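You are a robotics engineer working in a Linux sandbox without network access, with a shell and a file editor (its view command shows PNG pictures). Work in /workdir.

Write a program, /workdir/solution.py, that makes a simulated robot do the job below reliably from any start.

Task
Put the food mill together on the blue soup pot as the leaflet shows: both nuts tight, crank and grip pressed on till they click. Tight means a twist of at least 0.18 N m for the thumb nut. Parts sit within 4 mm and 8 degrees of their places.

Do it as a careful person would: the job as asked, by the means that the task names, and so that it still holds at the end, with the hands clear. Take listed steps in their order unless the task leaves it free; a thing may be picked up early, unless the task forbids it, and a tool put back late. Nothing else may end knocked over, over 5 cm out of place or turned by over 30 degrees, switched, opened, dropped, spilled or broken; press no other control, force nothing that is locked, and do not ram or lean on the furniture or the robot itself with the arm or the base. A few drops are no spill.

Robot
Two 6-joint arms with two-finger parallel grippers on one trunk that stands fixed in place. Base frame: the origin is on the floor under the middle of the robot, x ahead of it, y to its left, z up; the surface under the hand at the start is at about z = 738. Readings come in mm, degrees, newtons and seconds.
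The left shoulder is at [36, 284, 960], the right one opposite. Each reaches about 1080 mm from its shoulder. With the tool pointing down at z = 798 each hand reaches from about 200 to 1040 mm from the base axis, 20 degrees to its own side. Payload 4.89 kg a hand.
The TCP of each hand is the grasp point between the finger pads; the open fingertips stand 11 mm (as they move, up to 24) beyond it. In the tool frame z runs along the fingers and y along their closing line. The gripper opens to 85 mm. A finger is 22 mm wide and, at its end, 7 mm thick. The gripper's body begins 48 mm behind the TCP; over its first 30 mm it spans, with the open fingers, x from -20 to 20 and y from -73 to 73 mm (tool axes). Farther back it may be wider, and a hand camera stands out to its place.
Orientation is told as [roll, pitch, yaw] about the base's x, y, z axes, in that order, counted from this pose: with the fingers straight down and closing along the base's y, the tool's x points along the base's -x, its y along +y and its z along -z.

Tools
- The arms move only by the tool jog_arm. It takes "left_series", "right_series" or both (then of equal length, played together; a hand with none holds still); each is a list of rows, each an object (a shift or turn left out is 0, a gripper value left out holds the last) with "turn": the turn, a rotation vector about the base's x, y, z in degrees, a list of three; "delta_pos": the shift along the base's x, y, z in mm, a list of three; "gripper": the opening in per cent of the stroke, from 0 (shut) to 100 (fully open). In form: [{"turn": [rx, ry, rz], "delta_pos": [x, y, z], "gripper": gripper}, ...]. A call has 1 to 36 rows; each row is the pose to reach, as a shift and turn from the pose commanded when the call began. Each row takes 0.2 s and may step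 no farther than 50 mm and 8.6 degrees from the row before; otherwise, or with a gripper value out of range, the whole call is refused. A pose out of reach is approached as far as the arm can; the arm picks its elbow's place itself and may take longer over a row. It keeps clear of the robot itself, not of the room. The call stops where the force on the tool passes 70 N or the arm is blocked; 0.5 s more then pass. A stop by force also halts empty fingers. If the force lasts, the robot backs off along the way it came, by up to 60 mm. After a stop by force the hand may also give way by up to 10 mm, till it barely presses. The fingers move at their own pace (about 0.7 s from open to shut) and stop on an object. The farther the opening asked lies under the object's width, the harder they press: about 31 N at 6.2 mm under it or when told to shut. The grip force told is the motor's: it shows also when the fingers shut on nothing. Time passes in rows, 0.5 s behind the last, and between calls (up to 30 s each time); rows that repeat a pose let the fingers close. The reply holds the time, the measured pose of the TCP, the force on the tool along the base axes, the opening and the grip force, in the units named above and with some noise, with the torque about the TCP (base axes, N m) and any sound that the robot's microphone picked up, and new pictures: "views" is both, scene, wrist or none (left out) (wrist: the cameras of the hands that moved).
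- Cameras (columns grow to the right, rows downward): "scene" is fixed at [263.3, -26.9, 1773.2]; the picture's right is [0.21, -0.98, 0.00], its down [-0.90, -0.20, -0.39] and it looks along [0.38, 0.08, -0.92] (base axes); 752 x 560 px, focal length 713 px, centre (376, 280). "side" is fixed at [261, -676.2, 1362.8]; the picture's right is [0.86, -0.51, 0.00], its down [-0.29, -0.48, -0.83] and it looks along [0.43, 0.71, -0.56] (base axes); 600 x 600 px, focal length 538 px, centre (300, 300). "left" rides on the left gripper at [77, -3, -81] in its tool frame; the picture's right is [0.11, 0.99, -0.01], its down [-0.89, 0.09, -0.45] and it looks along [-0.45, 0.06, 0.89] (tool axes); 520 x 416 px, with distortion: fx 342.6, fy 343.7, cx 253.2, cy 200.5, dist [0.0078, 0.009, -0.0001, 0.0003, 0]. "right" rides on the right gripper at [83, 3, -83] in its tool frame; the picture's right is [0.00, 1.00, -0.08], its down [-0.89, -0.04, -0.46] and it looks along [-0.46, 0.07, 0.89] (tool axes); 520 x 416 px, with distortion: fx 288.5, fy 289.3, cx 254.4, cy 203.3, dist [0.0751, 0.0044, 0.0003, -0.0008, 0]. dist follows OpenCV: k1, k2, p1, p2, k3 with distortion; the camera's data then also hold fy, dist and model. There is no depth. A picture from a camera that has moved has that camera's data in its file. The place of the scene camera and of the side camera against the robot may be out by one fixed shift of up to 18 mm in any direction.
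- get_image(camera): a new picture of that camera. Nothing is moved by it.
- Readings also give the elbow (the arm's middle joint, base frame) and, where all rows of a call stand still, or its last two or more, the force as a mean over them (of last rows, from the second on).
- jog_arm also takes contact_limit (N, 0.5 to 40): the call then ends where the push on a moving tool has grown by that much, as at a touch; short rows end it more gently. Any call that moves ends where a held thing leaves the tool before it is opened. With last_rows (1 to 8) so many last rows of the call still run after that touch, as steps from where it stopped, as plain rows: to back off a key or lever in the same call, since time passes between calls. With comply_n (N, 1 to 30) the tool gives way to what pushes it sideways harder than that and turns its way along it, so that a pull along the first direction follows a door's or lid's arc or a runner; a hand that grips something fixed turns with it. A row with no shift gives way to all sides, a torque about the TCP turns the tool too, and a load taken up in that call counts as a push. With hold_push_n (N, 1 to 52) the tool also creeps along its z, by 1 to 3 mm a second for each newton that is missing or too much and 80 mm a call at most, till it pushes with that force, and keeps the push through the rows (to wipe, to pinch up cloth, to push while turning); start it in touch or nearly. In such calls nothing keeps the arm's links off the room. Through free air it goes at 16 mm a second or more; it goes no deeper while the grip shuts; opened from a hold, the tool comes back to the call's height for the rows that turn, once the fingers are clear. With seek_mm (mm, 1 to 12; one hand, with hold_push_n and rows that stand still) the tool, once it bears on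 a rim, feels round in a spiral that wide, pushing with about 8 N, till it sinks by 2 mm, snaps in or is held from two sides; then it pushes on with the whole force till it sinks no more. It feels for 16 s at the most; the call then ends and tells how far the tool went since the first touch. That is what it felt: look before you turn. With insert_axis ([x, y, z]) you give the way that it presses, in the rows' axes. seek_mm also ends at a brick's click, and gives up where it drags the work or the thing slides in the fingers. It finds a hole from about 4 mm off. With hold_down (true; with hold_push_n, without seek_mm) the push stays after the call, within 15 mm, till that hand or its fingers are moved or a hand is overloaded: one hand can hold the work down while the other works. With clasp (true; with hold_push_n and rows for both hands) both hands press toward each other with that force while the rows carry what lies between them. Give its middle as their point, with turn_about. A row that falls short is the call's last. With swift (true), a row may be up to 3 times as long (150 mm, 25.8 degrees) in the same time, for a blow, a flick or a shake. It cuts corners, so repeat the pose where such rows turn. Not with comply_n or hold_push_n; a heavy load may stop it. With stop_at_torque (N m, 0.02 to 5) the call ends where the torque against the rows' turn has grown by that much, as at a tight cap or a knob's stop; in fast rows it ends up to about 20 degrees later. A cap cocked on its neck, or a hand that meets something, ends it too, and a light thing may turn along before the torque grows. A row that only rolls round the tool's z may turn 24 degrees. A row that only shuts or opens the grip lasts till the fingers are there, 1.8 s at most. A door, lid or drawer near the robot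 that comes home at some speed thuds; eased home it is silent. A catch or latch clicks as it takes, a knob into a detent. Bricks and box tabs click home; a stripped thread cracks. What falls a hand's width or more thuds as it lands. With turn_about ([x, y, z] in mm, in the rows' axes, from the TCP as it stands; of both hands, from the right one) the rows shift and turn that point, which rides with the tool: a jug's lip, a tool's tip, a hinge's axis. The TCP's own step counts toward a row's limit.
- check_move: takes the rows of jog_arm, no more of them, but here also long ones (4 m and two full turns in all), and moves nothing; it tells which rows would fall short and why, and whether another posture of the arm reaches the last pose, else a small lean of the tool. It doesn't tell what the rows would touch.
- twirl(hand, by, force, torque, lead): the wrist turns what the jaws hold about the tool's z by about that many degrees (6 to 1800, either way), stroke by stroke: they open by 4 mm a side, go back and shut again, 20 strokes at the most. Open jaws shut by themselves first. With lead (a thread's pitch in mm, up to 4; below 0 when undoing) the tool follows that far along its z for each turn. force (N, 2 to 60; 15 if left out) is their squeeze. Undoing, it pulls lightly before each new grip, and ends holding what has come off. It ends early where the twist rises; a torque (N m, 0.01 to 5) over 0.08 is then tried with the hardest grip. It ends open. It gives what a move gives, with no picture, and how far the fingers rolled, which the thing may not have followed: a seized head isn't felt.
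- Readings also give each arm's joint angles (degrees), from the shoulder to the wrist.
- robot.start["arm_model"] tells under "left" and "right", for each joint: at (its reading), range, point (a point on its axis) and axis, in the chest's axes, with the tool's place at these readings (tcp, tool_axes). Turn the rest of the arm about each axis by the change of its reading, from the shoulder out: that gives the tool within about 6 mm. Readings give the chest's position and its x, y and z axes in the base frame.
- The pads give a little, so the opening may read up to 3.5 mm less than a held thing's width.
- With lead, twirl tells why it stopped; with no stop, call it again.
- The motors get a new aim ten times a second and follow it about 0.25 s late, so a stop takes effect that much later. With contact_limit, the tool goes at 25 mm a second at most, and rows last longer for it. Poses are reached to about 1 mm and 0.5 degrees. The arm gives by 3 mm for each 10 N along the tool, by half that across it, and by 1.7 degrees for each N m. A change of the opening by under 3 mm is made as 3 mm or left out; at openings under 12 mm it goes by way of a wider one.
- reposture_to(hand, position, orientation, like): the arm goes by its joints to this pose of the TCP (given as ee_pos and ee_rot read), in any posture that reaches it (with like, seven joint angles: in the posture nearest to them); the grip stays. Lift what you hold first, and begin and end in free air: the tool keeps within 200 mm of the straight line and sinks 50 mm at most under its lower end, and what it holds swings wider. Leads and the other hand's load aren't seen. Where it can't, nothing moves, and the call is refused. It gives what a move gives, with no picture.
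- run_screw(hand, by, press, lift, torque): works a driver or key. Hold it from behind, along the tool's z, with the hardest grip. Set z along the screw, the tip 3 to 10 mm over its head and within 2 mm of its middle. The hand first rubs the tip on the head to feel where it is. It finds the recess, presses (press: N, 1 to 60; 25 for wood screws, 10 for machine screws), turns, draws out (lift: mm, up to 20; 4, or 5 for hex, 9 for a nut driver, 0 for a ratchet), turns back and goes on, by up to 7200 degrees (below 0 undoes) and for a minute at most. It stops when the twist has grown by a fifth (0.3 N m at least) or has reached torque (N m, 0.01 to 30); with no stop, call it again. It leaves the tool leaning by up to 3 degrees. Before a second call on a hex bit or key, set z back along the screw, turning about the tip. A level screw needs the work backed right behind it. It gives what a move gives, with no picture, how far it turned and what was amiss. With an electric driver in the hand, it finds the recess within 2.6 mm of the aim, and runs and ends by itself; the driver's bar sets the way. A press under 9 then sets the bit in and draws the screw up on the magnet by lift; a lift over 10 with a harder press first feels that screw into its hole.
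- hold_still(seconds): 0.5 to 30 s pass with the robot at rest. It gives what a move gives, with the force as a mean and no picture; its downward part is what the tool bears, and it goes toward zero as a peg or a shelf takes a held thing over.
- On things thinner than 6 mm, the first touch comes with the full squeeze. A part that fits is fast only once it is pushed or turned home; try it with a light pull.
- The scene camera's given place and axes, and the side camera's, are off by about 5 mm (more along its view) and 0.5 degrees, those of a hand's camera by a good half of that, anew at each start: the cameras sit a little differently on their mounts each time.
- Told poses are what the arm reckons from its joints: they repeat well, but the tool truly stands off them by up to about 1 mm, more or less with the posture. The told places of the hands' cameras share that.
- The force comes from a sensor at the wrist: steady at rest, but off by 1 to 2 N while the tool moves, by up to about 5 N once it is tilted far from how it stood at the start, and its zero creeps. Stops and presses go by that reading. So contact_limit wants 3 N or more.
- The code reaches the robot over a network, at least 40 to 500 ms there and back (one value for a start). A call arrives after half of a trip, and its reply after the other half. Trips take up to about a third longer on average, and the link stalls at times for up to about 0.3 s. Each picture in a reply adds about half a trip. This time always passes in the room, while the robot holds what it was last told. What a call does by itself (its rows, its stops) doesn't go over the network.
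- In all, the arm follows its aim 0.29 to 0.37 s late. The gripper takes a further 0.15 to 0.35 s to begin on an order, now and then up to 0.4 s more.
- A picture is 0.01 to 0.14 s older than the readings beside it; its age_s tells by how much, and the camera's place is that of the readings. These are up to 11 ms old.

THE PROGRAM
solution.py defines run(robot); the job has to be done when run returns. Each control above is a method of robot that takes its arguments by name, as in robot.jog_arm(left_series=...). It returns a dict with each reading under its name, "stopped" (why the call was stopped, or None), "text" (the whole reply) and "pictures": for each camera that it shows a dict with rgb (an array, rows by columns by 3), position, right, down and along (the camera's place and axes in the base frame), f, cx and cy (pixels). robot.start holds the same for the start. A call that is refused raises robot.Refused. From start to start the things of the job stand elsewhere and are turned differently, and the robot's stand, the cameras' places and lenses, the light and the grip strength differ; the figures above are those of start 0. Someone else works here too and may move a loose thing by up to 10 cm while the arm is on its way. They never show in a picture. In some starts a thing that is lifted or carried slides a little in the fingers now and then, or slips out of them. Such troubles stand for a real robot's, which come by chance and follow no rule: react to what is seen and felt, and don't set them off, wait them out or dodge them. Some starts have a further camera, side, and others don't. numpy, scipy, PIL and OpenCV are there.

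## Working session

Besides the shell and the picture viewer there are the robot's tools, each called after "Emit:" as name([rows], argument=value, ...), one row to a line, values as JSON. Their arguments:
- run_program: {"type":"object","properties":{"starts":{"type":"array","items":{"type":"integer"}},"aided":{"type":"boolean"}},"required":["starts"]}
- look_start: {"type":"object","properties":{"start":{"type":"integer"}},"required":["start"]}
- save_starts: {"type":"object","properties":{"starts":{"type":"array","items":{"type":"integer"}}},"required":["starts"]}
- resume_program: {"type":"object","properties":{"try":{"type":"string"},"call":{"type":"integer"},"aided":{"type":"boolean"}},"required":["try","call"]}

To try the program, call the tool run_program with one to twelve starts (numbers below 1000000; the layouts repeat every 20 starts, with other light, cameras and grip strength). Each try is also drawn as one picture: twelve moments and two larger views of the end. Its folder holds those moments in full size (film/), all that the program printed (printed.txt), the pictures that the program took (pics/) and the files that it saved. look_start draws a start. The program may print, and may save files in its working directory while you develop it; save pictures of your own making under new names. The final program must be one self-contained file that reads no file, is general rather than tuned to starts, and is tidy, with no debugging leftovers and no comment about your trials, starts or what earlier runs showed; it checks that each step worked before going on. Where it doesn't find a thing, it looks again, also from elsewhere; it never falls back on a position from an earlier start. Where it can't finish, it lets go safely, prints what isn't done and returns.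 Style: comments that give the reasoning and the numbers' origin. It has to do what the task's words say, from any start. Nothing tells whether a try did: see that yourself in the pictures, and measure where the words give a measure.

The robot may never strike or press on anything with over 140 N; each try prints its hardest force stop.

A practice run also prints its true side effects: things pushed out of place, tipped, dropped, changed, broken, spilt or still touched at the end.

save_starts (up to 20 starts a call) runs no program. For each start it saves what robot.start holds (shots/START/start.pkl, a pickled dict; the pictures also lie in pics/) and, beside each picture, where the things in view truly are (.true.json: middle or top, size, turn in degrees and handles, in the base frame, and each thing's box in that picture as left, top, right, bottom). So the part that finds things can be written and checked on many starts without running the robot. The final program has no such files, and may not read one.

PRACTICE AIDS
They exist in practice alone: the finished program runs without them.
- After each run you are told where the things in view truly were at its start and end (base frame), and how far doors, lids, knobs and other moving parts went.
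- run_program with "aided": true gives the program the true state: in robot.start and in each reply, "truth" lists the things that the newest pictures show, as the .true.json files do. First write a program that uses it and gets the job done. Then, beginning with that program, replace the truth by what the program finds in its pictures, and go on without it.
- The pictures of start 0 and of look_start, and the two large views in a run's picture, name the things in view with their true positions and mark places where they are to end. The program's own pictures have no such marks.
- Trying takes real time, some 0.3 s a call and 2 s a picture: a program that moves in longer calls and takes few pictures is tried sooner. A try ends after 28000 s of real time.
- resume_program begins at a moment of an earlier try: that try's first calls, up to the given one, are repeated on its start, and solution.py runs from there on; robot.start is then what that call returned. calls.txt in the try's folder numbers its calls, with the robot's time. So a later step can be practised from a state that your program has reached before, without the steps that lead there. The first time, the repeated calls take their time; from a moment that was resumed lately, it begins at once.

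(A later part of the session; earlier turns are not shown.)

```bash
cd /workdir && wc -l src/*.py && cat src/90_job.py
```

```text
   92 src/10_geom.py
  153 src/20_shapes.py
  130 src/30_view.py
  282 src/40_parts.py
  220 src/50_arm.py
  122 src/60_room.py
   91 src/70_plan.py
  332 src/80_bench.py
  427 src/90_job.py
 1849 total


# --------------------------------------------------------------------------
# The job
# --------------------------------------------------------------------------

ORDER = ('hopper', 'disc', 'paddle', 'spring', 'bar', 'nut', 'nut', 'crank', 'grip')  # the leaflet's steps
ANY_YAW = range(0, 360, 15)

# A part goes onto its host at `mouth` (host's frame), and its foot ends `depth` below that.
# It stays `proud` of that till it is screwed or pressed. The yaws count from the ring, as
# the leaflet's view from above has them: ears over the pot's handles, crank along the bar.
Seat = namedtuple('Seat', 'host mouth depth proud yaws')
SEATS = {'hopper': Seat('pot', (0, 0, 76), 31, 0, (0, 180)),
         'disc': Seat('hopper', (0, 0, 10.5), 7.5, 0, ANY_YAW),
         'paddle': Seat('disc', (0, 0, 20.6), 17.7, 0, (0, 180)),
         'spring': Seat('paddle', (0, 0, 86.2), 60, 0, ANY_YAW),
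         'bar': Seat('hopper', (0, 0, 92), 32, 0, (0, 180)),
         'nut': Seat('hopper', (STUD_X, 0, 78.4), 8.4, 6.3, ANY_YAW),
         'crank': Seat('paddle', (0, 0, 86.2), 12.2, 1.1, (0,)),
         'grip': Seat('crank', (CRANK_PIN_X, 0, 25.5), 17.3, 2.7, ANY_YAW)}

FIT_MM, FIT_DEGREES = 4.0, 8.0  # how near its place the task wants each part
TIGHT, TWIST_AIM = 0.18, 0.25  # N m: what the task asks, and that with a margin for the sensor's noise
PITCH = 1.0  # of the studs' M6 thread
HARDEST_PRESS = 55.0  # N: push fits take up to 45


class Job(Bench):
    def __init__(self, robot):
        super().__init__(robot)
        self.done = 0  # steps of ORDER
        self.taken_from = None  # how the part in hand lay

    def host(self, kind):
        return next(part for part in self.built if part.kind == SEATS[kind].host)

    def seats(self, kind):
        """The poses in which a part of this kind would be home."""
        seat, host = SEATS[kind], self.host(kind)
        mouths = [host.at(seat.mouth)]
        if kind == 'nut':
            mouths.append(host.at(np.multiply(seat.mouth, [-1, 1, 1])))
            mouths = [m for m in mouths if not any(p.kind == 'nut' and norm(p.centre - m) < 30 for p in self.built)]
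        yaw = heading(self.ring.T)
        return [upright(m - Z * seat.depth * host.scale, yaw + turn) for m in mouths for turn in seat.yaws]

    def goals(self, part):
        """The seats with a cost each: the hopper's handle should not come to hang over a loose part."""
        def cost(T):
            handle = part.posed(T).at([0, -125, 0])
            return sum(15 * ramp(level_gap(p.centre, handle), 110, 50) for p in self.loose if p is not part)
        return [(cost(T) if part.kind == 'hopper' else 0, T) for T in self.seats(part.kind)]

    # ---- taking and leaving

    def close_on(self, arm, part, grasp):
        """Shut the fingers on a part, after a last look to see that it has not been moved."""
        self.travel(self.use(arm), part.T @ grasp.T @ pose(-APPROACH * Z), opening(grasp))
        before, views = part.centre, [arm.look()]
        there = self.track_mill(views, 1, 3) if part in self.built else self.follow(part, views, 1.5, 0.2)
        if not there or norm(part.centre - before) > 3:
            raise Setback(f'the {part.kind} has been moved')
        T = part.T @ grasp.T
        if arm.feel(T, 5) and gap(arm.T, T)[0] > 2:
            raise Setback(f'the fingers met something on their way to the {part.kind}')
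        arm.fingers(0)
        if abs(arm.width - grasp.width) > (2 if grasp.width < 5 else 4):
            raise Setback(f'the fingers shut to {arm.width:.0f} mm, which is not the {part.kind}')

    def take(self, arm, part, grasp):
        self.close_on(arm, part, grasp)
        # The pads centre and square the part; along them it stays where it was seen.
        missed = (inv(part.T @ grasp.T) @ arm.T)[:3, 3] * [1, 0, 1]
        self.loose.remove(part)
        self.taken_from, part.T = part.T, inv(grasp.T @ pose(missed))
        arm.held, arm.taken_at, arm.seen_at = part, arm.T, None
        if arm.feel(shifted(arm.aim, 25 * Z), 12, 5):  # three times the weight of the hopper
            raise Setback(f'the {part.kind} is caught on something')
        arm.look()

    def let_go(self, arm):
        """Open a little, for there may be no room for more, and draw the fingers off."""
        if arm.held:
            part, arm.held = arm.held, None
            part.T = arm.T @ part.T
            self.loose.append(part)
        arm.fingers(max(arm.width + SPARE_TO_LEAVE, 16))
        arm.feel(arm.aim @ pose(-20 * Z), 10, 5)
        arm.go(self.above(arm, arm.aim), step=15)
        arm.fingers(STROKE)

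    def note_fall(self, arm):
        """Guess where a part has fallen to. The hand goes on for some 60 mm before a loss is felt."""
        part, arm.held = arm.held, None
        back = (arm.taken_at - arm.T)[:3, 3] * [1, 1, 0]
        part.T = arm.T @ part.T
        seat = min(self.seats(part.kind), key=lambda T: sum(gap(T, part.T)))
        if level_gap(seat[:3, 3], part.T[:3, 3]) < 10:
            part.T = seat
        else:
            part.T = shifted(part.T, unit(back) * min(norm(back), 60) + Z * (self.room.table - part.cloud[:, 2].min()))
        self.loose.append(part)

    def put_down(self, arm, T):
        """Bring the load to a pose at which it stands on something, and leave it there."""
        self.travel(arm, shifted(T @ inv(arm.held.T), 20 * Z))
        arm.feel(shifted(T @ inv(arm.held.T), -2 * Z), 3.5, 1.5)
        self.let_go(arm)

    def free_spots(self, part):
        """Bare places on the worktop in front of the pot, those that both arms reach well first."""
        taken = np.concatenate([self.room.obstacles(self.others(part)),
                                board_points(self.overviews, (550, 0), self.room.table, self.built[:1], 270)])
        front = min(p.centre[0] for p in self.parts) - 130  # the worktop's edge is 60 or more beyond that
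        spots = np.mgrid[max(front, 400):720:20, -160:161:20].reshape(2, -1).T
        room = cKDTree(taken[:, :2]).query(spots)[0] - part.radius
        order = np.argsort(norm(spots - [520, 0]) - 5 * np.minimum(room, 80))
        return [spot for spot, free in zip(spots[order], room[order]) if free > 20]

    def relay(self, part, boards):
        """No one grasp brings the part to its seat: lay it down where, and as, the next grasp can.

        Failing that, lay it nearer to upright.
        """
        others, fallback = self.others(part), None
        for spot, turn in itertools.product(self.free_spots(part)[:40:20], sorted(RESTS[part.kind], key=norm)):
            lying = resting(part, turn, self.room.table)
            poses = [upright([*spot, 0], yaw) @ shifted(lying.T, lying.centre * [-1, -1, 0]) for yaw in ANY_YAW]
            for group in [[T] for T in poses[::3]] if turn.any() else [poses]:
                plan = best_plan(self.room, self.arms, part, [(0, T) for T in group], self.parts, boards)
                if not plan:
                    continue
                there = part.posed(group[plan.goal])
                if best_plan(self.room, self.arms, there, self.goals(part), others + [there], boards[:0],
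                             part.kind == 'nut'):
                    return plan, there.T
                if not fallback and there.tilt < part.tilt - 30:
                    fallback = plan, there.T
        if not fallback:
            raise Setback(f'no hand can get at the {part.kind}')
        return fallback

    def draw_nearer(self):
        """Slide the pot toward the robot if no arm could turn a nut on the far stud, with 8 mm to spare."""
        pot = self.built[0]
        over_studs = pot.at([(x, 0, 125) for x in (-STUD_X, STUD_X)]) + 30 * Z

        def reached(point):
            return any(arm.strain(pose(point, DOWN)) < np.inf for arm in self.arms)
        way = next((d for d in range(0, 200, 4) if all(reached(p - d * X) for p in over_studs)), 0)
        if not way:
            return
        self.look_at_mill()
        ring, shift = self.ring, -(way + 8) * X
        plan = best_plan(self.room, self.arms, ring, [(0, shifted(ring.T, shift))], self.loose + [ring], np.zeros((0, 3)))
        if not plan:
            raise Setback('the pot is out of reach')
        self.close_on(plan.arm, ring, plan.grasp)
        start = plan.arm.T
        plan.arm.feel(shifted(plan.arm.aim, shift), 20, 2)
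        self.move_mill(shifted(ring.T, (plan.arm.T - start)[:3, 3]))
        self.let_go(plan.arm)

    # ---- putting a part on the mill

    def sight_mill(self, kind, views, shift, span):
        """Refit the mill, and the part's own host, which has some play in it."""
        if not self.track_mill(views, shift, span):
            return False
        host = self.host(kind)
        if host is not self.ring:
            self.follow(host, views, min(shift, 1.5), span / 3)
        return True

    def insert(self, arm, goal):
        """Aim the held part by sight and lower it by touch, till it rests where it should."""
        part, seat = arm.held, SEATS[arm.held.kind]
        way_in = Z * (seat.depth - seat.proud) * part.scale

        def home():
            return shifted(self.seats(part.kind)[goal] @ inv(part.T), Z * seat.proud * part.scale)

        def arrived():  # a part that misses its seat stays 7.5 or more too high; only a nut less
            print('    short by %.1f' % (arm.T @ part.T - home() @ part.T)[2, 3])
            return (arm.T @ part.T - home() @ part.T)[2, 3] < 4.5

        for attempt in range(4):
            if arm.posture(home())[0] > STRETCH + 3:
                raise Setback(f'the seat of the {part.kind} has got out of reach')
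            views = self.look_past_load(arm, home(), self.host(part.kind))
            if not self.sight_mill(part.kind, views, 4, 15):
                if not self.spot_mill(views):
                    raise Setback('the pot has been moved')
                continue
            self.travel(arm, shifted(home(), way_in + 10 * Z))
            arm.rest()
            hanging = arm.force[2]
            if not self.sight_mill(part.kind, [arm.look()], 0.5, 0):
                continue
            if part.kind == 'bar':  # it meets the shaft first, and draws that upright before the studs come
                lean = (self.host('spring').T - self.ring.T)[:3, 3] * [1, 1, 0]
                arm.go(shifted(home(), lean + way_in + 4 * Z), step=3)
                if not arm.feel(shifted(home(), lean + way_in - 5 * Z), 4, 1.5):
                    arm.feel(shifted(home(), way_in - 10 * Z), 4, 1.5)
            else:
                arm.go(shifted(home(), way_in + 4 * Z), step=3)
            arm.feel(shifted(home(), -3 * Z), 5 if part.kind == 'hopper' else 4, 1.5)
            if not arrived() or (part.kind == 'nut' and attempt % 2):
                arm.jog([arm.aim] * 4, loaded=True, hold_push_n=6, seek_mm=3, insert_axis=[0, 0, -1])
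            if arrived() and (part.kind != 'nut' or self.start_thread(arm, hanging)):
                return
            arm.feel(shifted(arm.aim, way_in + 10 * Z), 20, 4)
        raise Setback(f'the {part.kind} does not go onto its seat')

    def start_thread(self, arm, hanging):
        """Give the held nut part of a turn under light pressure; a light pull tells whether it has caught.

        The mill's side comes up at about 2.5 N, so half of that over the `hanging` force has to tell.
        """
        axis = (arm.T @ arm.held.T)[:3, 3]
        arm.jog([turned(arm.aim, -Z * a, axis) for a in np.arange(8, 145, 8)], loaded=True, hold_push_n=4)
        for _ in range(8):
            arm.jog([shifted(arm.aim, Z)] * 3, loaded=True)
            print('    pull %.1f z %.1f' % (hanging - arm.force[2], arm.T[2, 3]))
            if hanging - arm.force[2] > 1.2:
                arm.jog([shifted(arm.aim, -0.7 * Z)], loaded=True)
                return True
        return False

    def clicked(self):
        return any('snap' in sound for arm in self.arms for sound in arm.heard)

    def confirm(self, arm, part, felt=False):
        """See whether the part sits on the mill; it then counts as built, as it does if that was `felt`."""
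        others = self.others(part)
        views = self.look_at(arm, part.sample(), 170 + part.radius / 2, others, 2)
        if not self.track_mill(views):
            before = self.ring.T
            self.find_mill(views)
            part.T = self.ring.T @ inv(before) @ part.T
            views = self.look_at(self.nearer_arm(part.centre), part.sample(), 170 + part.radius / 2, others, 2)
        home = min(self.seats(part.kind), key=lambda T: sum(gap(T, part.T)))
        there = part.posed(shifted(home, Z * SEATS[part.kind].proud * part.scale))
        if part.kind == 'hopper':
            there.T = there.T @ upright(0, best_turn([there], views, 30))
        found = fit(there, views, (2, 2, 1), (1, 1, 5), others, (7, 5, 3, 2, 2), about=there.T[:3, 3])
        print('    confirm %.2f/%.2f' % backing(found, views, others), found.T[:3, 3] - there.T[:3, 3], rotvec(found.T[:3, :3] @ home[:3, :3].T))
        seen = backing(found, views, others)[0] > SURE and gap(found.T, there.T)[0] < 4 and found.tilt < 5
        if seen or felt:  # the stack tells heights better than pictures do
            part.T = upright([*found.T[:2, 3], home[2, 3]], heading(found.T)) if seen else home
            self.loose.remove(part)
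            self.built.append(part)
        return seen or felt

    def place(self, kind):
        part = next(p for p in self.loose[::-1] if p.kind == kind)
        if kind != 'nut' and self.on_mill(part.centre) and self.confirm(self.nearer_arm(part.centre), part):
            return  # it has fallen into its seat
        if kind in ('hopper', 'nut'):
            self.draw_nearer()
        for _ in range(4):
            boards = self.locate(part)
            plan = best_plan(self.room, self.arms, part, self.goals(part), self.parts, boards, kind == 'nut')
            if plan:
                break
            plan, spot = self.relay(part, boards)
            self.take(plan.arm, part, plan.grasp)
            self.put_down(plan.arm, spot)
        else:
            raise Setback(f'the {kind} cannot be brought upright')
        self.take(plan.arm, part, plan.grasp)
        for arm in self.arms:
            arm.heard.clear()
        self.insert(plan.arm, plan.goal)
        self.let_go(plan.arm)
        if not self.confirm(plan.arm, part, kind == 'nut' or self.clicked()):
            raise Setback(f'the {kind} does not sit in its place')

    # ---- making it fast

    def best_hand(self, part, poses, width):
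        """The best arm and pose for working on a part of the mill."""
        points = self.room.obstacles(self.others(part))
        options = [(pose_cost(self.room, arm, T, width, points), arm, T) for arm in self.arms for T in poses]
        cost, arm, T = min(options, key=lambda option: option[0])
        if cost == np.inf:
            raise Setback(f'no hand can get at the {part.kind}')
        return arm, T

    def reach_for(self, part, poses, width):
        """Bring the best hand above a part of the mill, and see that the mill is still there."""
        arm, T = self.best_hand(part, poses, width)
        hold = inv(part.T) @ T
        self.travel(self.use(arm), shifted(T, APPROACH * Z), STROKE / 2)
        if not self.track_mill([arm.look()], 0.5, 0):
            raise Setback('the pot has been moved')
        arm.fingers(width)
        return arm, part.T @ hold

    def tighten(self, nut):
        """Twirl a started nut down and tighten it.

        The pads close across the bar: so they keep the hopper from turning along on the pot.
        """
        height, depth, _, width = np.multiply(HOLDS['nut'], nut.scale)
        axis, yaw = nut.T[:3, 3] + Z * (height + fingertip(width) - depth), heading(self.ring.T)
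        arm, T = self.reach_for(nut, [pose(axis, rot(Z * (yaw + turn)) @ DOWN) for turn in (10, 190)],
                                width + SPARE_TO_TAKE)
        for turns in range(12):
            arm.go(shifted(T, Z * max(SEATS['nut'].proud * nut.scale - (turns + 0.4) * PITCH, 0)), step=8)
            if arm.twirl(by=360, lead=PITCH, torque=0.08):
                break
        else:
            raise Setback('the nut does not run down')
        arm.go(T)
        arm.rest()
        zero, twist = arm.torque[2], 0.0
        arm.fingers(0)
        for _ in range(20):
            arm.jog([turned(arm.aim, -Z * a, T[:3, 3]) for a in (1.5, 3)], loaded=True)
            twist = max(twist, arm.torque[2] - zero)
            print('%.2f' % (arm.torque[2] - zero), end=' ')
            if twist > TWIST_AIM:
                break
        print('turns', turns)
        self.let_go(arm)
        if twist < TIGHT:
            raise Setback('the nut is not tight')

    def press_home(self, part):
        """Press on top of the part with shut fingers till it clicks. The arm gives 3 mm to 10 N."""
        if self.clicked():
            return
        top = part.at([0, 0, 19.6 if part.kind == 'crank' else 40.2]) + Z * fingertip(0)
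        arm, T = self.reach_for(part, [pose(top, rot(Z * yaw) @ DOWN) for yaw in ANY_YAW], 0)
        arm.go(shifted(T, 8 * Z))
        arm.rest()
        zero = arm.force[2]
        arm.feel(shifted(T, -4 * Z), 4, 1.5)
        for _ in range(20):
            if self.clicked() or arm.force[2] - zero > HARDEST_PRESS:
                break
            arm.jog([shifted(arm.aim, -2 * Z)] * 3, loaded=True)
            print('%.0f' % (arm.force[2] - zero), end=' ')
        print(arm.heard)
        arm.go(shifted(T, 20 * Z), step=6)
        if not self.clicked():
            raise Setback(f'the {part.kind} did not click')

    def square_up(self, bar):
        """Tightening turns the mill on the pot. Take it by the bar and set it true again."""
        pot, hopper = self.built[:2]
        for moves_left in range(3, -1, -1):
            arm, views = self.nearer_arm(pot.centre), []
            for side in (1, -1):
                handle = pot.at([(side * x, y, 58) for x in (82, 95) for y in (-22, 22)])
                views += self.look_at(arm, handle, 230, self.others(pot))
            self.find_mill(views)
            pot.T, share, _ = self.refit(pot, views, 3, 45)
            if share < LIKELY:
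                raise Setback('the pot\'s handles cannot be made out')
            home = min(self.seats('hopper'), key=lambda T: gap(T, hopper.T)[1])
            distance, angle = gap(home, hopper.T)
            print(f'The mill is {distance:.1f} mm and {angle:.1f} degrees off its place on the pot.')
            if max(distance / FIT_MM, angle / FIT_DEGREES) < (0.35 if moves_left > 1 else 0.8):
                return
            if not moves_left:
                raise Setback('the mill does not stay true on the pot')
            height, depth, _, width = np.multiply(HOLDS['bar'], bar.scale)
            holds = [pose([x, 0, height + fingertip(width) - depth - 4], rot(Z * yaw) @ DOWN)
                     for x in (-STUD_X / 2, STUD_X / 2) for yaw in (0, 180)]
            change = home @ inv(hopper.T)
            arm, T = self.best_hand(bar, [bar.T @ hold for hold in holds], width + SPARE_TO_TAKE)
            self.close_on(arm, bar, Grasp(inv(bar.T) @ T, width, 0))
            start = arm.T
            arm.feel(change @ arm.aim, 12, 1)
            stays = pot.T
            self.move_mill(arm.T @ inv(start) @ hopper.T)
            pot.T = stays
            self.let_go(arm)

    # ---- the whole

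    def clear_hands(self):
        """Put back what is still held, and leave both hands open."""
        for arm in self.arms:
            if arm.held and arm.width > EMPTY:
                with suppress(Setback):
                    self.put_down(arm, self.taken_from)
            if arm.held and arm.width <= EMPTY:
                self.note_fall(arm)
            if arm.width < STROKE - 5:
                self.let_go(arm)

    def persist(self, step, subject):
        for attempts_left in range(5, -1, -1):
            try:
                step(subject)
                return
            except Setback as setback:
                if not attempts_left:
                    raise
                print(f'Trying again: {setback}.')
            finally:
                self.clear_hands()
            self.look_at_mill()

    def run(self):
        self.survey(ORDER)
        for kind in ORDER:
            self.persist(self.place, kind)
            if SEATS[kind].proud:
                self.persist(self.tighten if kind == 'nut' else self.press_home, self.built[-1])
            self.done += 1
            print(f'The {kind} is on.')
        self.persist(self.square_up, next(part for part in self.built if part.kind == 'bar'))


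def run(robot):
    job = Job(robot)
    try:
        job.run()
    except (Setback, robot.Refused) as trouble:
        print(f'Giving up: {trouble}. Not done: {", ".join(ORDER[job.done:])}.')
    for arm in job.arms:
        job.travel(arm, arm.park)
```

```bash
cd /workdir && cat src/80_bench.py
```

```text
# --------------------------------------------------------------------------
# The bench: keeping track of where everything is, and moving among it
# --------------------------------------------------------------------------

TABLE_GUESS = 738.0  # as the task tells it, good to a centimetre; the pot gives the true height
# Verdicts: worth a closer look; good enough from afar; beyond what a look-alike gets from close by.
LIKELY, SURE, CERTAIN = 0.45, 0.55, 0.62


class Bench:
    def __init__(self, robot):
        self.arms = [Arm(robot, 'left'), Arm(robot, 'right')]
        self.room = Room(TABLE_GUESS, None, None)
        self.built, self.loose = [], []  # the mill from the pot up, and the parts still lying about
        self.overviews = []

    @property
    def parts(self):
        return self.built + self.loose

    @property
    def ring(self):
        """The pot, or the hopper once it is on: the mill's place is read from its wide rim."""
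        return self.built[:2][-1]

    def others(self, part):
        return [p for p in self.parts if p is not part]

    # ---- moving about

    def use(self, arm):
        """Park the other arm, so that this one has the bench to itself."""
        for other in self.arms:
            if other is not arm and gap(other.T, other.park)[0] > 5:
                self.travel(other, other.park)
        return arm

    def nearer_arm(self, point):
        return self.use(min(self.arms, key=lambda arm: norm(point - arm.base)))

    def above(self, arm, T):
        """The pose, raised till hand and load are over the tallest part, wherever that may have been put."""
        ceiling = max([p.cloud[:, 2].max() for p in self.parts] + [self.room.table + 100]) + 15
        lowest = apply(T, corners(hand_boxes(arm.width)))[..., 2].min()
        if arm.held:
            lowest = min(lowest, arm.load_at(T).cloud[:, 2].min())
        return shifted(T, Z * max(ceiling - lowest, 0))

    def free_room(self, arm, T, points):
        least = self.room.clearance(arm, T, arm.width, points)
        if arm.held:
            load = arm.load_at(T).cloud[::10]
            least = min(least, self.room.from_walls(load), self.room.leaflet.query(load)[0].min())
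        return least

    def travel(self, arm, T, width=None):
        """Up, across, and down by feel. Where the straight way is tight, the hand turns nearer the robot."""
        A, B = self.above(arm, arm.aim), self.above(arm, T)
        points, routes = self.room.obstacles(self.parts), []
        middle = between(A, B, 0.5)[:3, 3] * [1, 0.7, 1]
        for spot in (None, middle + [-70, 0, 20], middle + [-140, 0, 60]):
            stops = [A, B] if spot is None else [A, pose(spot, A[:3, :3]), pose(spot, B[:3, :3]), B]
            rows = [arm.drawn_in(self.above(arm, R)) for leg in zip(stops, stops[1:]) for R in arm.line(*leg)]
            room = [self.free_room(arm, R, points) for R in [A] + rows]
            routes.append((min(room), rows))
            if min(room) >= min(15, room[0] - 1, room[-1] - 1):
                break
        arm.go(A, *max(routes, key=lambda route: route[0])[1], width=width, step=45)
        if gap(B, T)[0] > 1 and arm.feel(T, 7, 5):
            raise Setback(f'the {arm.side} hand met something on its way down')

    # ---- looking

    def look_from(self, arm, choices, points, blockers, count=1):
        """Views of the points from the best of the choices, (cost, pose) each; a second is 35 degrees off the first."""
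        obstacles, target, rated = self.room.obstacles(self.parts), points.mean(0), []
        for cost, T in choices:
            cost += arm.strain(T) + gap(arm.T, T)[1] / 40
            if cost < np.inf:
                view = arm.preview(T)
                shown = view.sees(points)
                for part in blockers:
                    shown &= ~part.hides(view.eye, points)
                rated.append((cost + 40 * (1 - shown.mean()), T, view.eye - target))
        views = []
        for _ in range(count):
            def total(choice):
                return choice[0] + sum(max(35 - angle_between(choice[2], v.eye - target), 0) for v in views)
            T = next((T for _, T, _ in sorted(rated, key=total) if self.free_room(arm, T, obstacles) > 15), None)
            if T is None:
                raise Setback('there is no room to look')
            self.travel(arm, T)
            views.append(arm.look())
        return views

    def look_at(self, arm, points, distance, blockers, count=1, low=False):
        """Look with an empty hand; only where things have just been seen may it go `low` among them."""
        target, choices = points.mean(0), []
        outward = bearing(target - arm.base)
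        for more, yaw, pitch, roll in itertools.product((0, 50, 120), (0, -45, 45, -90, 90), (10, -10, -30),
                                                        (-20, 0, 20)):
            T = arm.viewpoint(target, distance + more, outward + yaw, pitch, roll)
            if T[2, 3] < self.room.table + 360:
                choices.append((more / 8 - pitch / 8, T if low else self.above(arm, T)))
        return self.look_from(arm, choices, points, blockers, count)

    def look_past_load(self, arm, T, part):
        """Two views of a part of the mill with the hand turned as it will be at T.

        What error is left in the camera's seat is then the same for the part and for the load.
        """
        choices = [(norm(np.array([x, y])) / 12, self.above(arm, shifted(T, [x, y, 0])))
                   for x, y in itertools.product(range(-120, 121, 30), repeat=2)]
        return self.look_from(arm, choices, part.sample(), self.others(part), 2)

    # ---- keeping track of the mill

    def refit(self, ring, views, shift, span):
        """The pot's or hopper's pose in the views, with its backing. It is off by `shift` and `span` at most."""
        others, axis = self.others(ring), ring.T[:3, 3]
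        found = fit(ring, views, (shift, shift, 0), 0, others, (10, 7, 5, 3), about=axis)
        riders = [p.posed(found.T @ inv(ring.T) @ p.T) for p in self.built if p.kind == 'bar' and ring is self.ring]
        found.T = found.T @ upright(0, best_turn([found] + riders, views, span))
        found = fit(found, views, (shift / 2, shift / 2, 0), (0, 0, 0.4), others, (3, 2, 2), about=found.T[:3, 3])
        return found.T, *backing(found, views, others)

    def move_mill(self, T):
        """Note the ring's new pose; all that is built goes along."""
        change = T @ inv(self.ring.T)
        for part in self.built:
            moved = change @ part.T
            part.T = upright([*moved[:2, 3], part.T[2, 3]], heading(moved))

    def track_mill(self, views, shift=3.0, span=25):
        """Follow the mill through small shifts and turns; False if the views show that it is gone."""
        T, share, shown = self.refit(self.ring, views, shift, span)
        if shown > 0.25 and share > LIKELY:
            self.move_mill(T)
        return shown < 0.2 or share > LIKELY

    def spot_mill(self, views):
        """Search the views for a mill that has been moved."""
        ring, before = self.ring, self.ring.T
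        found = search(ring.kind, [ring.scale], views, ring.T[2, 3] - 5, self.loose)[1]
        if found:
            self.move_mill(upright(found.T[:3, 3], heading(before)))
            self.track_mill(views, span=90)
            share, shown = backing(ring, views, self.others(ring))
            if share > CERTAIN and shown > 0.3:
                return True
        self.move_mill(before)
        return False

    def find_mill(self, views):
        """Make sure where the mill is, with more looks if these views do not show it where it was."""
        if not (self.track_mill(views) or self.spot_mill(views)
                or any(self.spot_mill(more) for more in self.roam(self.ring.T[:3, 3]))):
            raise Setback('the pot is nowhere to be seen')

    def look_at_mill(self, count=1):
        views = self.look_at(self.nearer_arm(self.ring.centre), self.ring.sample(), 260, [], count)
        self.find_mill(views)
        return views

    # ---- keeping track of loose parts

    def roam(self, near=None):
        """Views of a place, then around it, then of all the bench; with no place, first of what was seen least."""
        places = [np.array([self.ring.T[0, 3] + x, y, self.room.table])
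                  for x in (-220, -60, 100, 240) for y in range(-480, 481, 192)]
        if near is None:
            places.sort(key=lambda p: sum(v.sees(p) for v in self.overviews) - p[0] / 1000)
        else:
            around = [near + 70 * rot(Z * yaw)[0] for yaw in (60, 180, 300)]
            places = [near] + around + sorted(places, key=lambda p: norm(p - near))
        for place in itertools.filterfalse(self.room.behind, places):
            with suppress(Setback):
                yield self.look_at(self.nearer_arm(place), place[None], 320, self.built)

    def on_mill(self, point):
        return level_gap(point, self.ring.T[:3, 3]) < 105 and point[2] > self.room.table + 45

    def spot(self, kind, views, others, rests=1, level=None):
        """Search the views for a loose part on the worktop, or at a level in the mill."""
        def plausible(part):
            if level:
                return self.on_mill(part.centre)
            return not (self.room.behind(part.centre) or level_gap(part.centre, self.ring.T[:3, 3]) < 75
                        or any(overlap(part, other) for other in others if other not in self.built))
        if not level:
            faces = np.concatenate([part.at(part.mesh.faces) for part in self.built])
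            views = [view.without(faces) if view.sees(self.ring.cloud).any() else view for view in views]
        return search(kind, [self.ring.scale], views, level or self.room.table, others, rests, plausible)

    def sightings(self, kind, others, looks):
        """Whatever may be the part in each of the looks. After two, the mill is looked into: it may have fallen in."""
        for count, views in enumerate(looks):
            found = (self.spot(kind, views, others, rests) for rests in sorted({1, len(RESTS[kind])}))
            yield from (part for mark, part in found if mark > LIKELY)
            if count == 1 and (len(self.built) > 1 or kind == 'hopper'):
                views, top = self.look_at_mill(2), self.ring.cloud[:, 2].max()
                found = [self.spot(kind, views, others, len(RESTS[kind]), top - depth) for depth in (70, 45, 20)]
                yield from (part for mark, part in sorted(found, key=lambda f: -f[0]) if mark > SURE)

    def follow(self, part, views, shift=3.0, turn=2.0):
        """Refit a loose part in new views; False if they show that it is no longer there."""
        others = self.others(part)
        found = fit(part, views, (shift, shift, 0), (0, 0, turn), others, (7, 5, 3, 2, 2))
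        share, shown = backing(found, views, others)
        if shown > 0.5 and share > LIKELY:
            part.T = found.T
        return shown < 0.5 or share > LIKELY

    def check_around(self, part, views):
        """Make sure that a part's neighbours are still where they were."""
        self.find_mill(views)
        for other in self.loose:
            near = norm(other.centre - part.centre) < other.radius + 220
            if near and other is not part and not self.follow(other, views):
                mark, found = self.spot(other.kind, views, self.others(other))
                if mark > SURE:
                    other.T = found.T

    def inspect(self, part):
        """Measure a loose part from close by. Gives the views, or None if it is not seen there."""
        arm, others = self.nearer_arm(part.centre), self.others(part)
        try:
            views = self.look_at(arm, part.sample(), 135 + part.radius, others, 2, low=True)
        except Setback:
            return None
        level = part.cloud[:, 2].min() - 5 if self.on_mill(part.centre) else self.room.table
        mark, found = max((measure(p, views, others) for p in (part, settle(part, views, level))),
                          key=lambda result: result[0])
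        if mark < CERTAIN or min(verdict(found, [view], others) for view in views) < 0.3:
            return None
        part.T = found.T
        return views

    def locate(self, part):
        """Find a loose part where it was or wherever it has got to; gives the boards' points around it."""
        place, others = part.centre, self.others(part)
        wide = self.look_at(self.nearer_arm(place), part.sample(), 300, others)
        self.check_around(part, wide)
        views = self.follow(part, wide) and self.inspect(part)
        sightings = self.sightings(part.kind, others, itertools.chain([wide], self.roam(place)))
        while not views:
            found = next(sightings, None)
            if not found:
                raise Setback(f'the {part.kind} is nowhere to be seen')
            part.T = found.T
            views = self.inspect(part)
        for other in self.loose:
            if other is not part and norm(other.centre - part.centre) < other.radius + part.radius + 50:
                self.follow(other, views + wide)
        return board_points(views + wide, part.centre, self.room.table, self.parts)

    # ---- the first look round

    def sweep(self, arm, stations):
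        """Views from 340 over the worktop, above everything on it; a station is (x, y outward, roll outward)."""
        views = []
        for x, y, roll in stations:
            axes = rot(X * roll * arm.sign) @ rot(Y * 12) @ DOWN
            arm.go(pose([x, y * arm.sign, self.room.table + 340] - axes @ arm.mount[:3, 3], axes), width=STROKE)
            views.append(arm.look())
        return views

    def find_pot(self, views):
        for x in (600, 780, 420, None):
            mark, pot = search('pot', (0.94, 0.98, 1.02), views, self.room.table - 5)
            if mark > SURE:
                return pot.posed(upright(pot.T[:3, 3], heading(pot.T)))
            if x is None:
                raise Setback('the pot is nowhere to be seen')
            views = [view for arm in self.arms for view in self.sweep(self.use(arm), [(x, 200, 0), (x, 30, 0)])]

    def calibrate(self, arm, pot):
        """Find how the camera sits on its hand, and the kit's scale, from seven views round the pot."""
        for _ in range(3):
            rim, views = pot.at([0, 0, 70]), []
            for distance, yaw, pitch, roll in ((230, 0, 20, 0), (330, 0, -25, 0), (230, -85, 0, 20),
                                               (230, -85, -15, -10), (210, 0, -10, 0), (230, 85, -15, 10),
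                                               (230, 85, 10, -20)):
                self.travel(arm, arm.viewpoint(rim, distance, bearing(rim - arm.base) + yaw, pitch, roll))
                views.append(arm.look())
            pot = fit(pot, views, 10, (0.1, 0.1, 10), reaches=(16, 12, 9, 6, 4, 3, 2, 2), calibrate=arm)
            if min(pot.support(view)[0] for view in views) > SURE:
                return pot, views
            arm.mount_error = np.eye(4)  # the views disagree: the pot was moved meanwhile
            pot = self.find_pot(views[-2:])
        raise Setback('the views of the pot do not agree')

    def survey(self, kinds):
        left, right = self.arms
        for arm in self.arms:
            arm.go(arm.park, width=STROKE)
        for arm in (right, left):
            views = self.sweep(self.use(arm), [(490, 280, 14), (700, 270, 14), (700, 90, 0), (490, 90, 0)])
            arm.white = worktop_grey(views)
            self.overviews += views
        first, views = self.calibrate(left, self.find_pot(self.overviews))
        wall = (find_wall(self.overviews[4:], first.T[2, 3])
                or find_wall(self.sweep(left, [(550, 300, 35)]), first.T[2, 3]))
        pot, more = self.calibrate(self.use(right), first)
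        # The cameras' figures for scale and height err independently, so their mean is better.
        pot.scale, pot.T[2, 3] = (pot.scale + first.scale) / 2, (pot.T[2, 3] + first.T[2, 3]) / 2
        table = pot.T[2, 3]
        self.room = Room(table, wall, find_leaflet(self.overviews + views + more, table, pot.T[0, 3] + 60))
        self.built = [pot.posed(upright(pot.T[:3, 3], heading(pot.T)))]

        # The best matches are believed first, for one part can pass for another: the disc for the paddle.
        missing, matches = list(kinds), {}
        while missing:
            matches = {kind: matches.get(kind) or self.spot(kind, self.overviews, self.parts)
                       for kind in dict.fromkeys(missing)}
            mark, part = max(matches.values(), key=lambda match: match[0])
            if mark < SURE:
                break
            self.loose.append(part)
            missing.remove(part.kind)
            matches = {kind: (mark, rival) for kind, (mark, rival) in matches.items()
                       if not (rival and (overlap(rival, part) or overlap(part, rival)))}
        for kind in missing:
            for part in self.sightings(kind, self.parts, itertools.chain([self.overviews], self.roam())):
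                self.loose.append(part)
                if self.inspect(part):
                    break
                self.loose.remove(part)
            else:
                raise Setback(f'the {kind} is nowhere to be seen')
```

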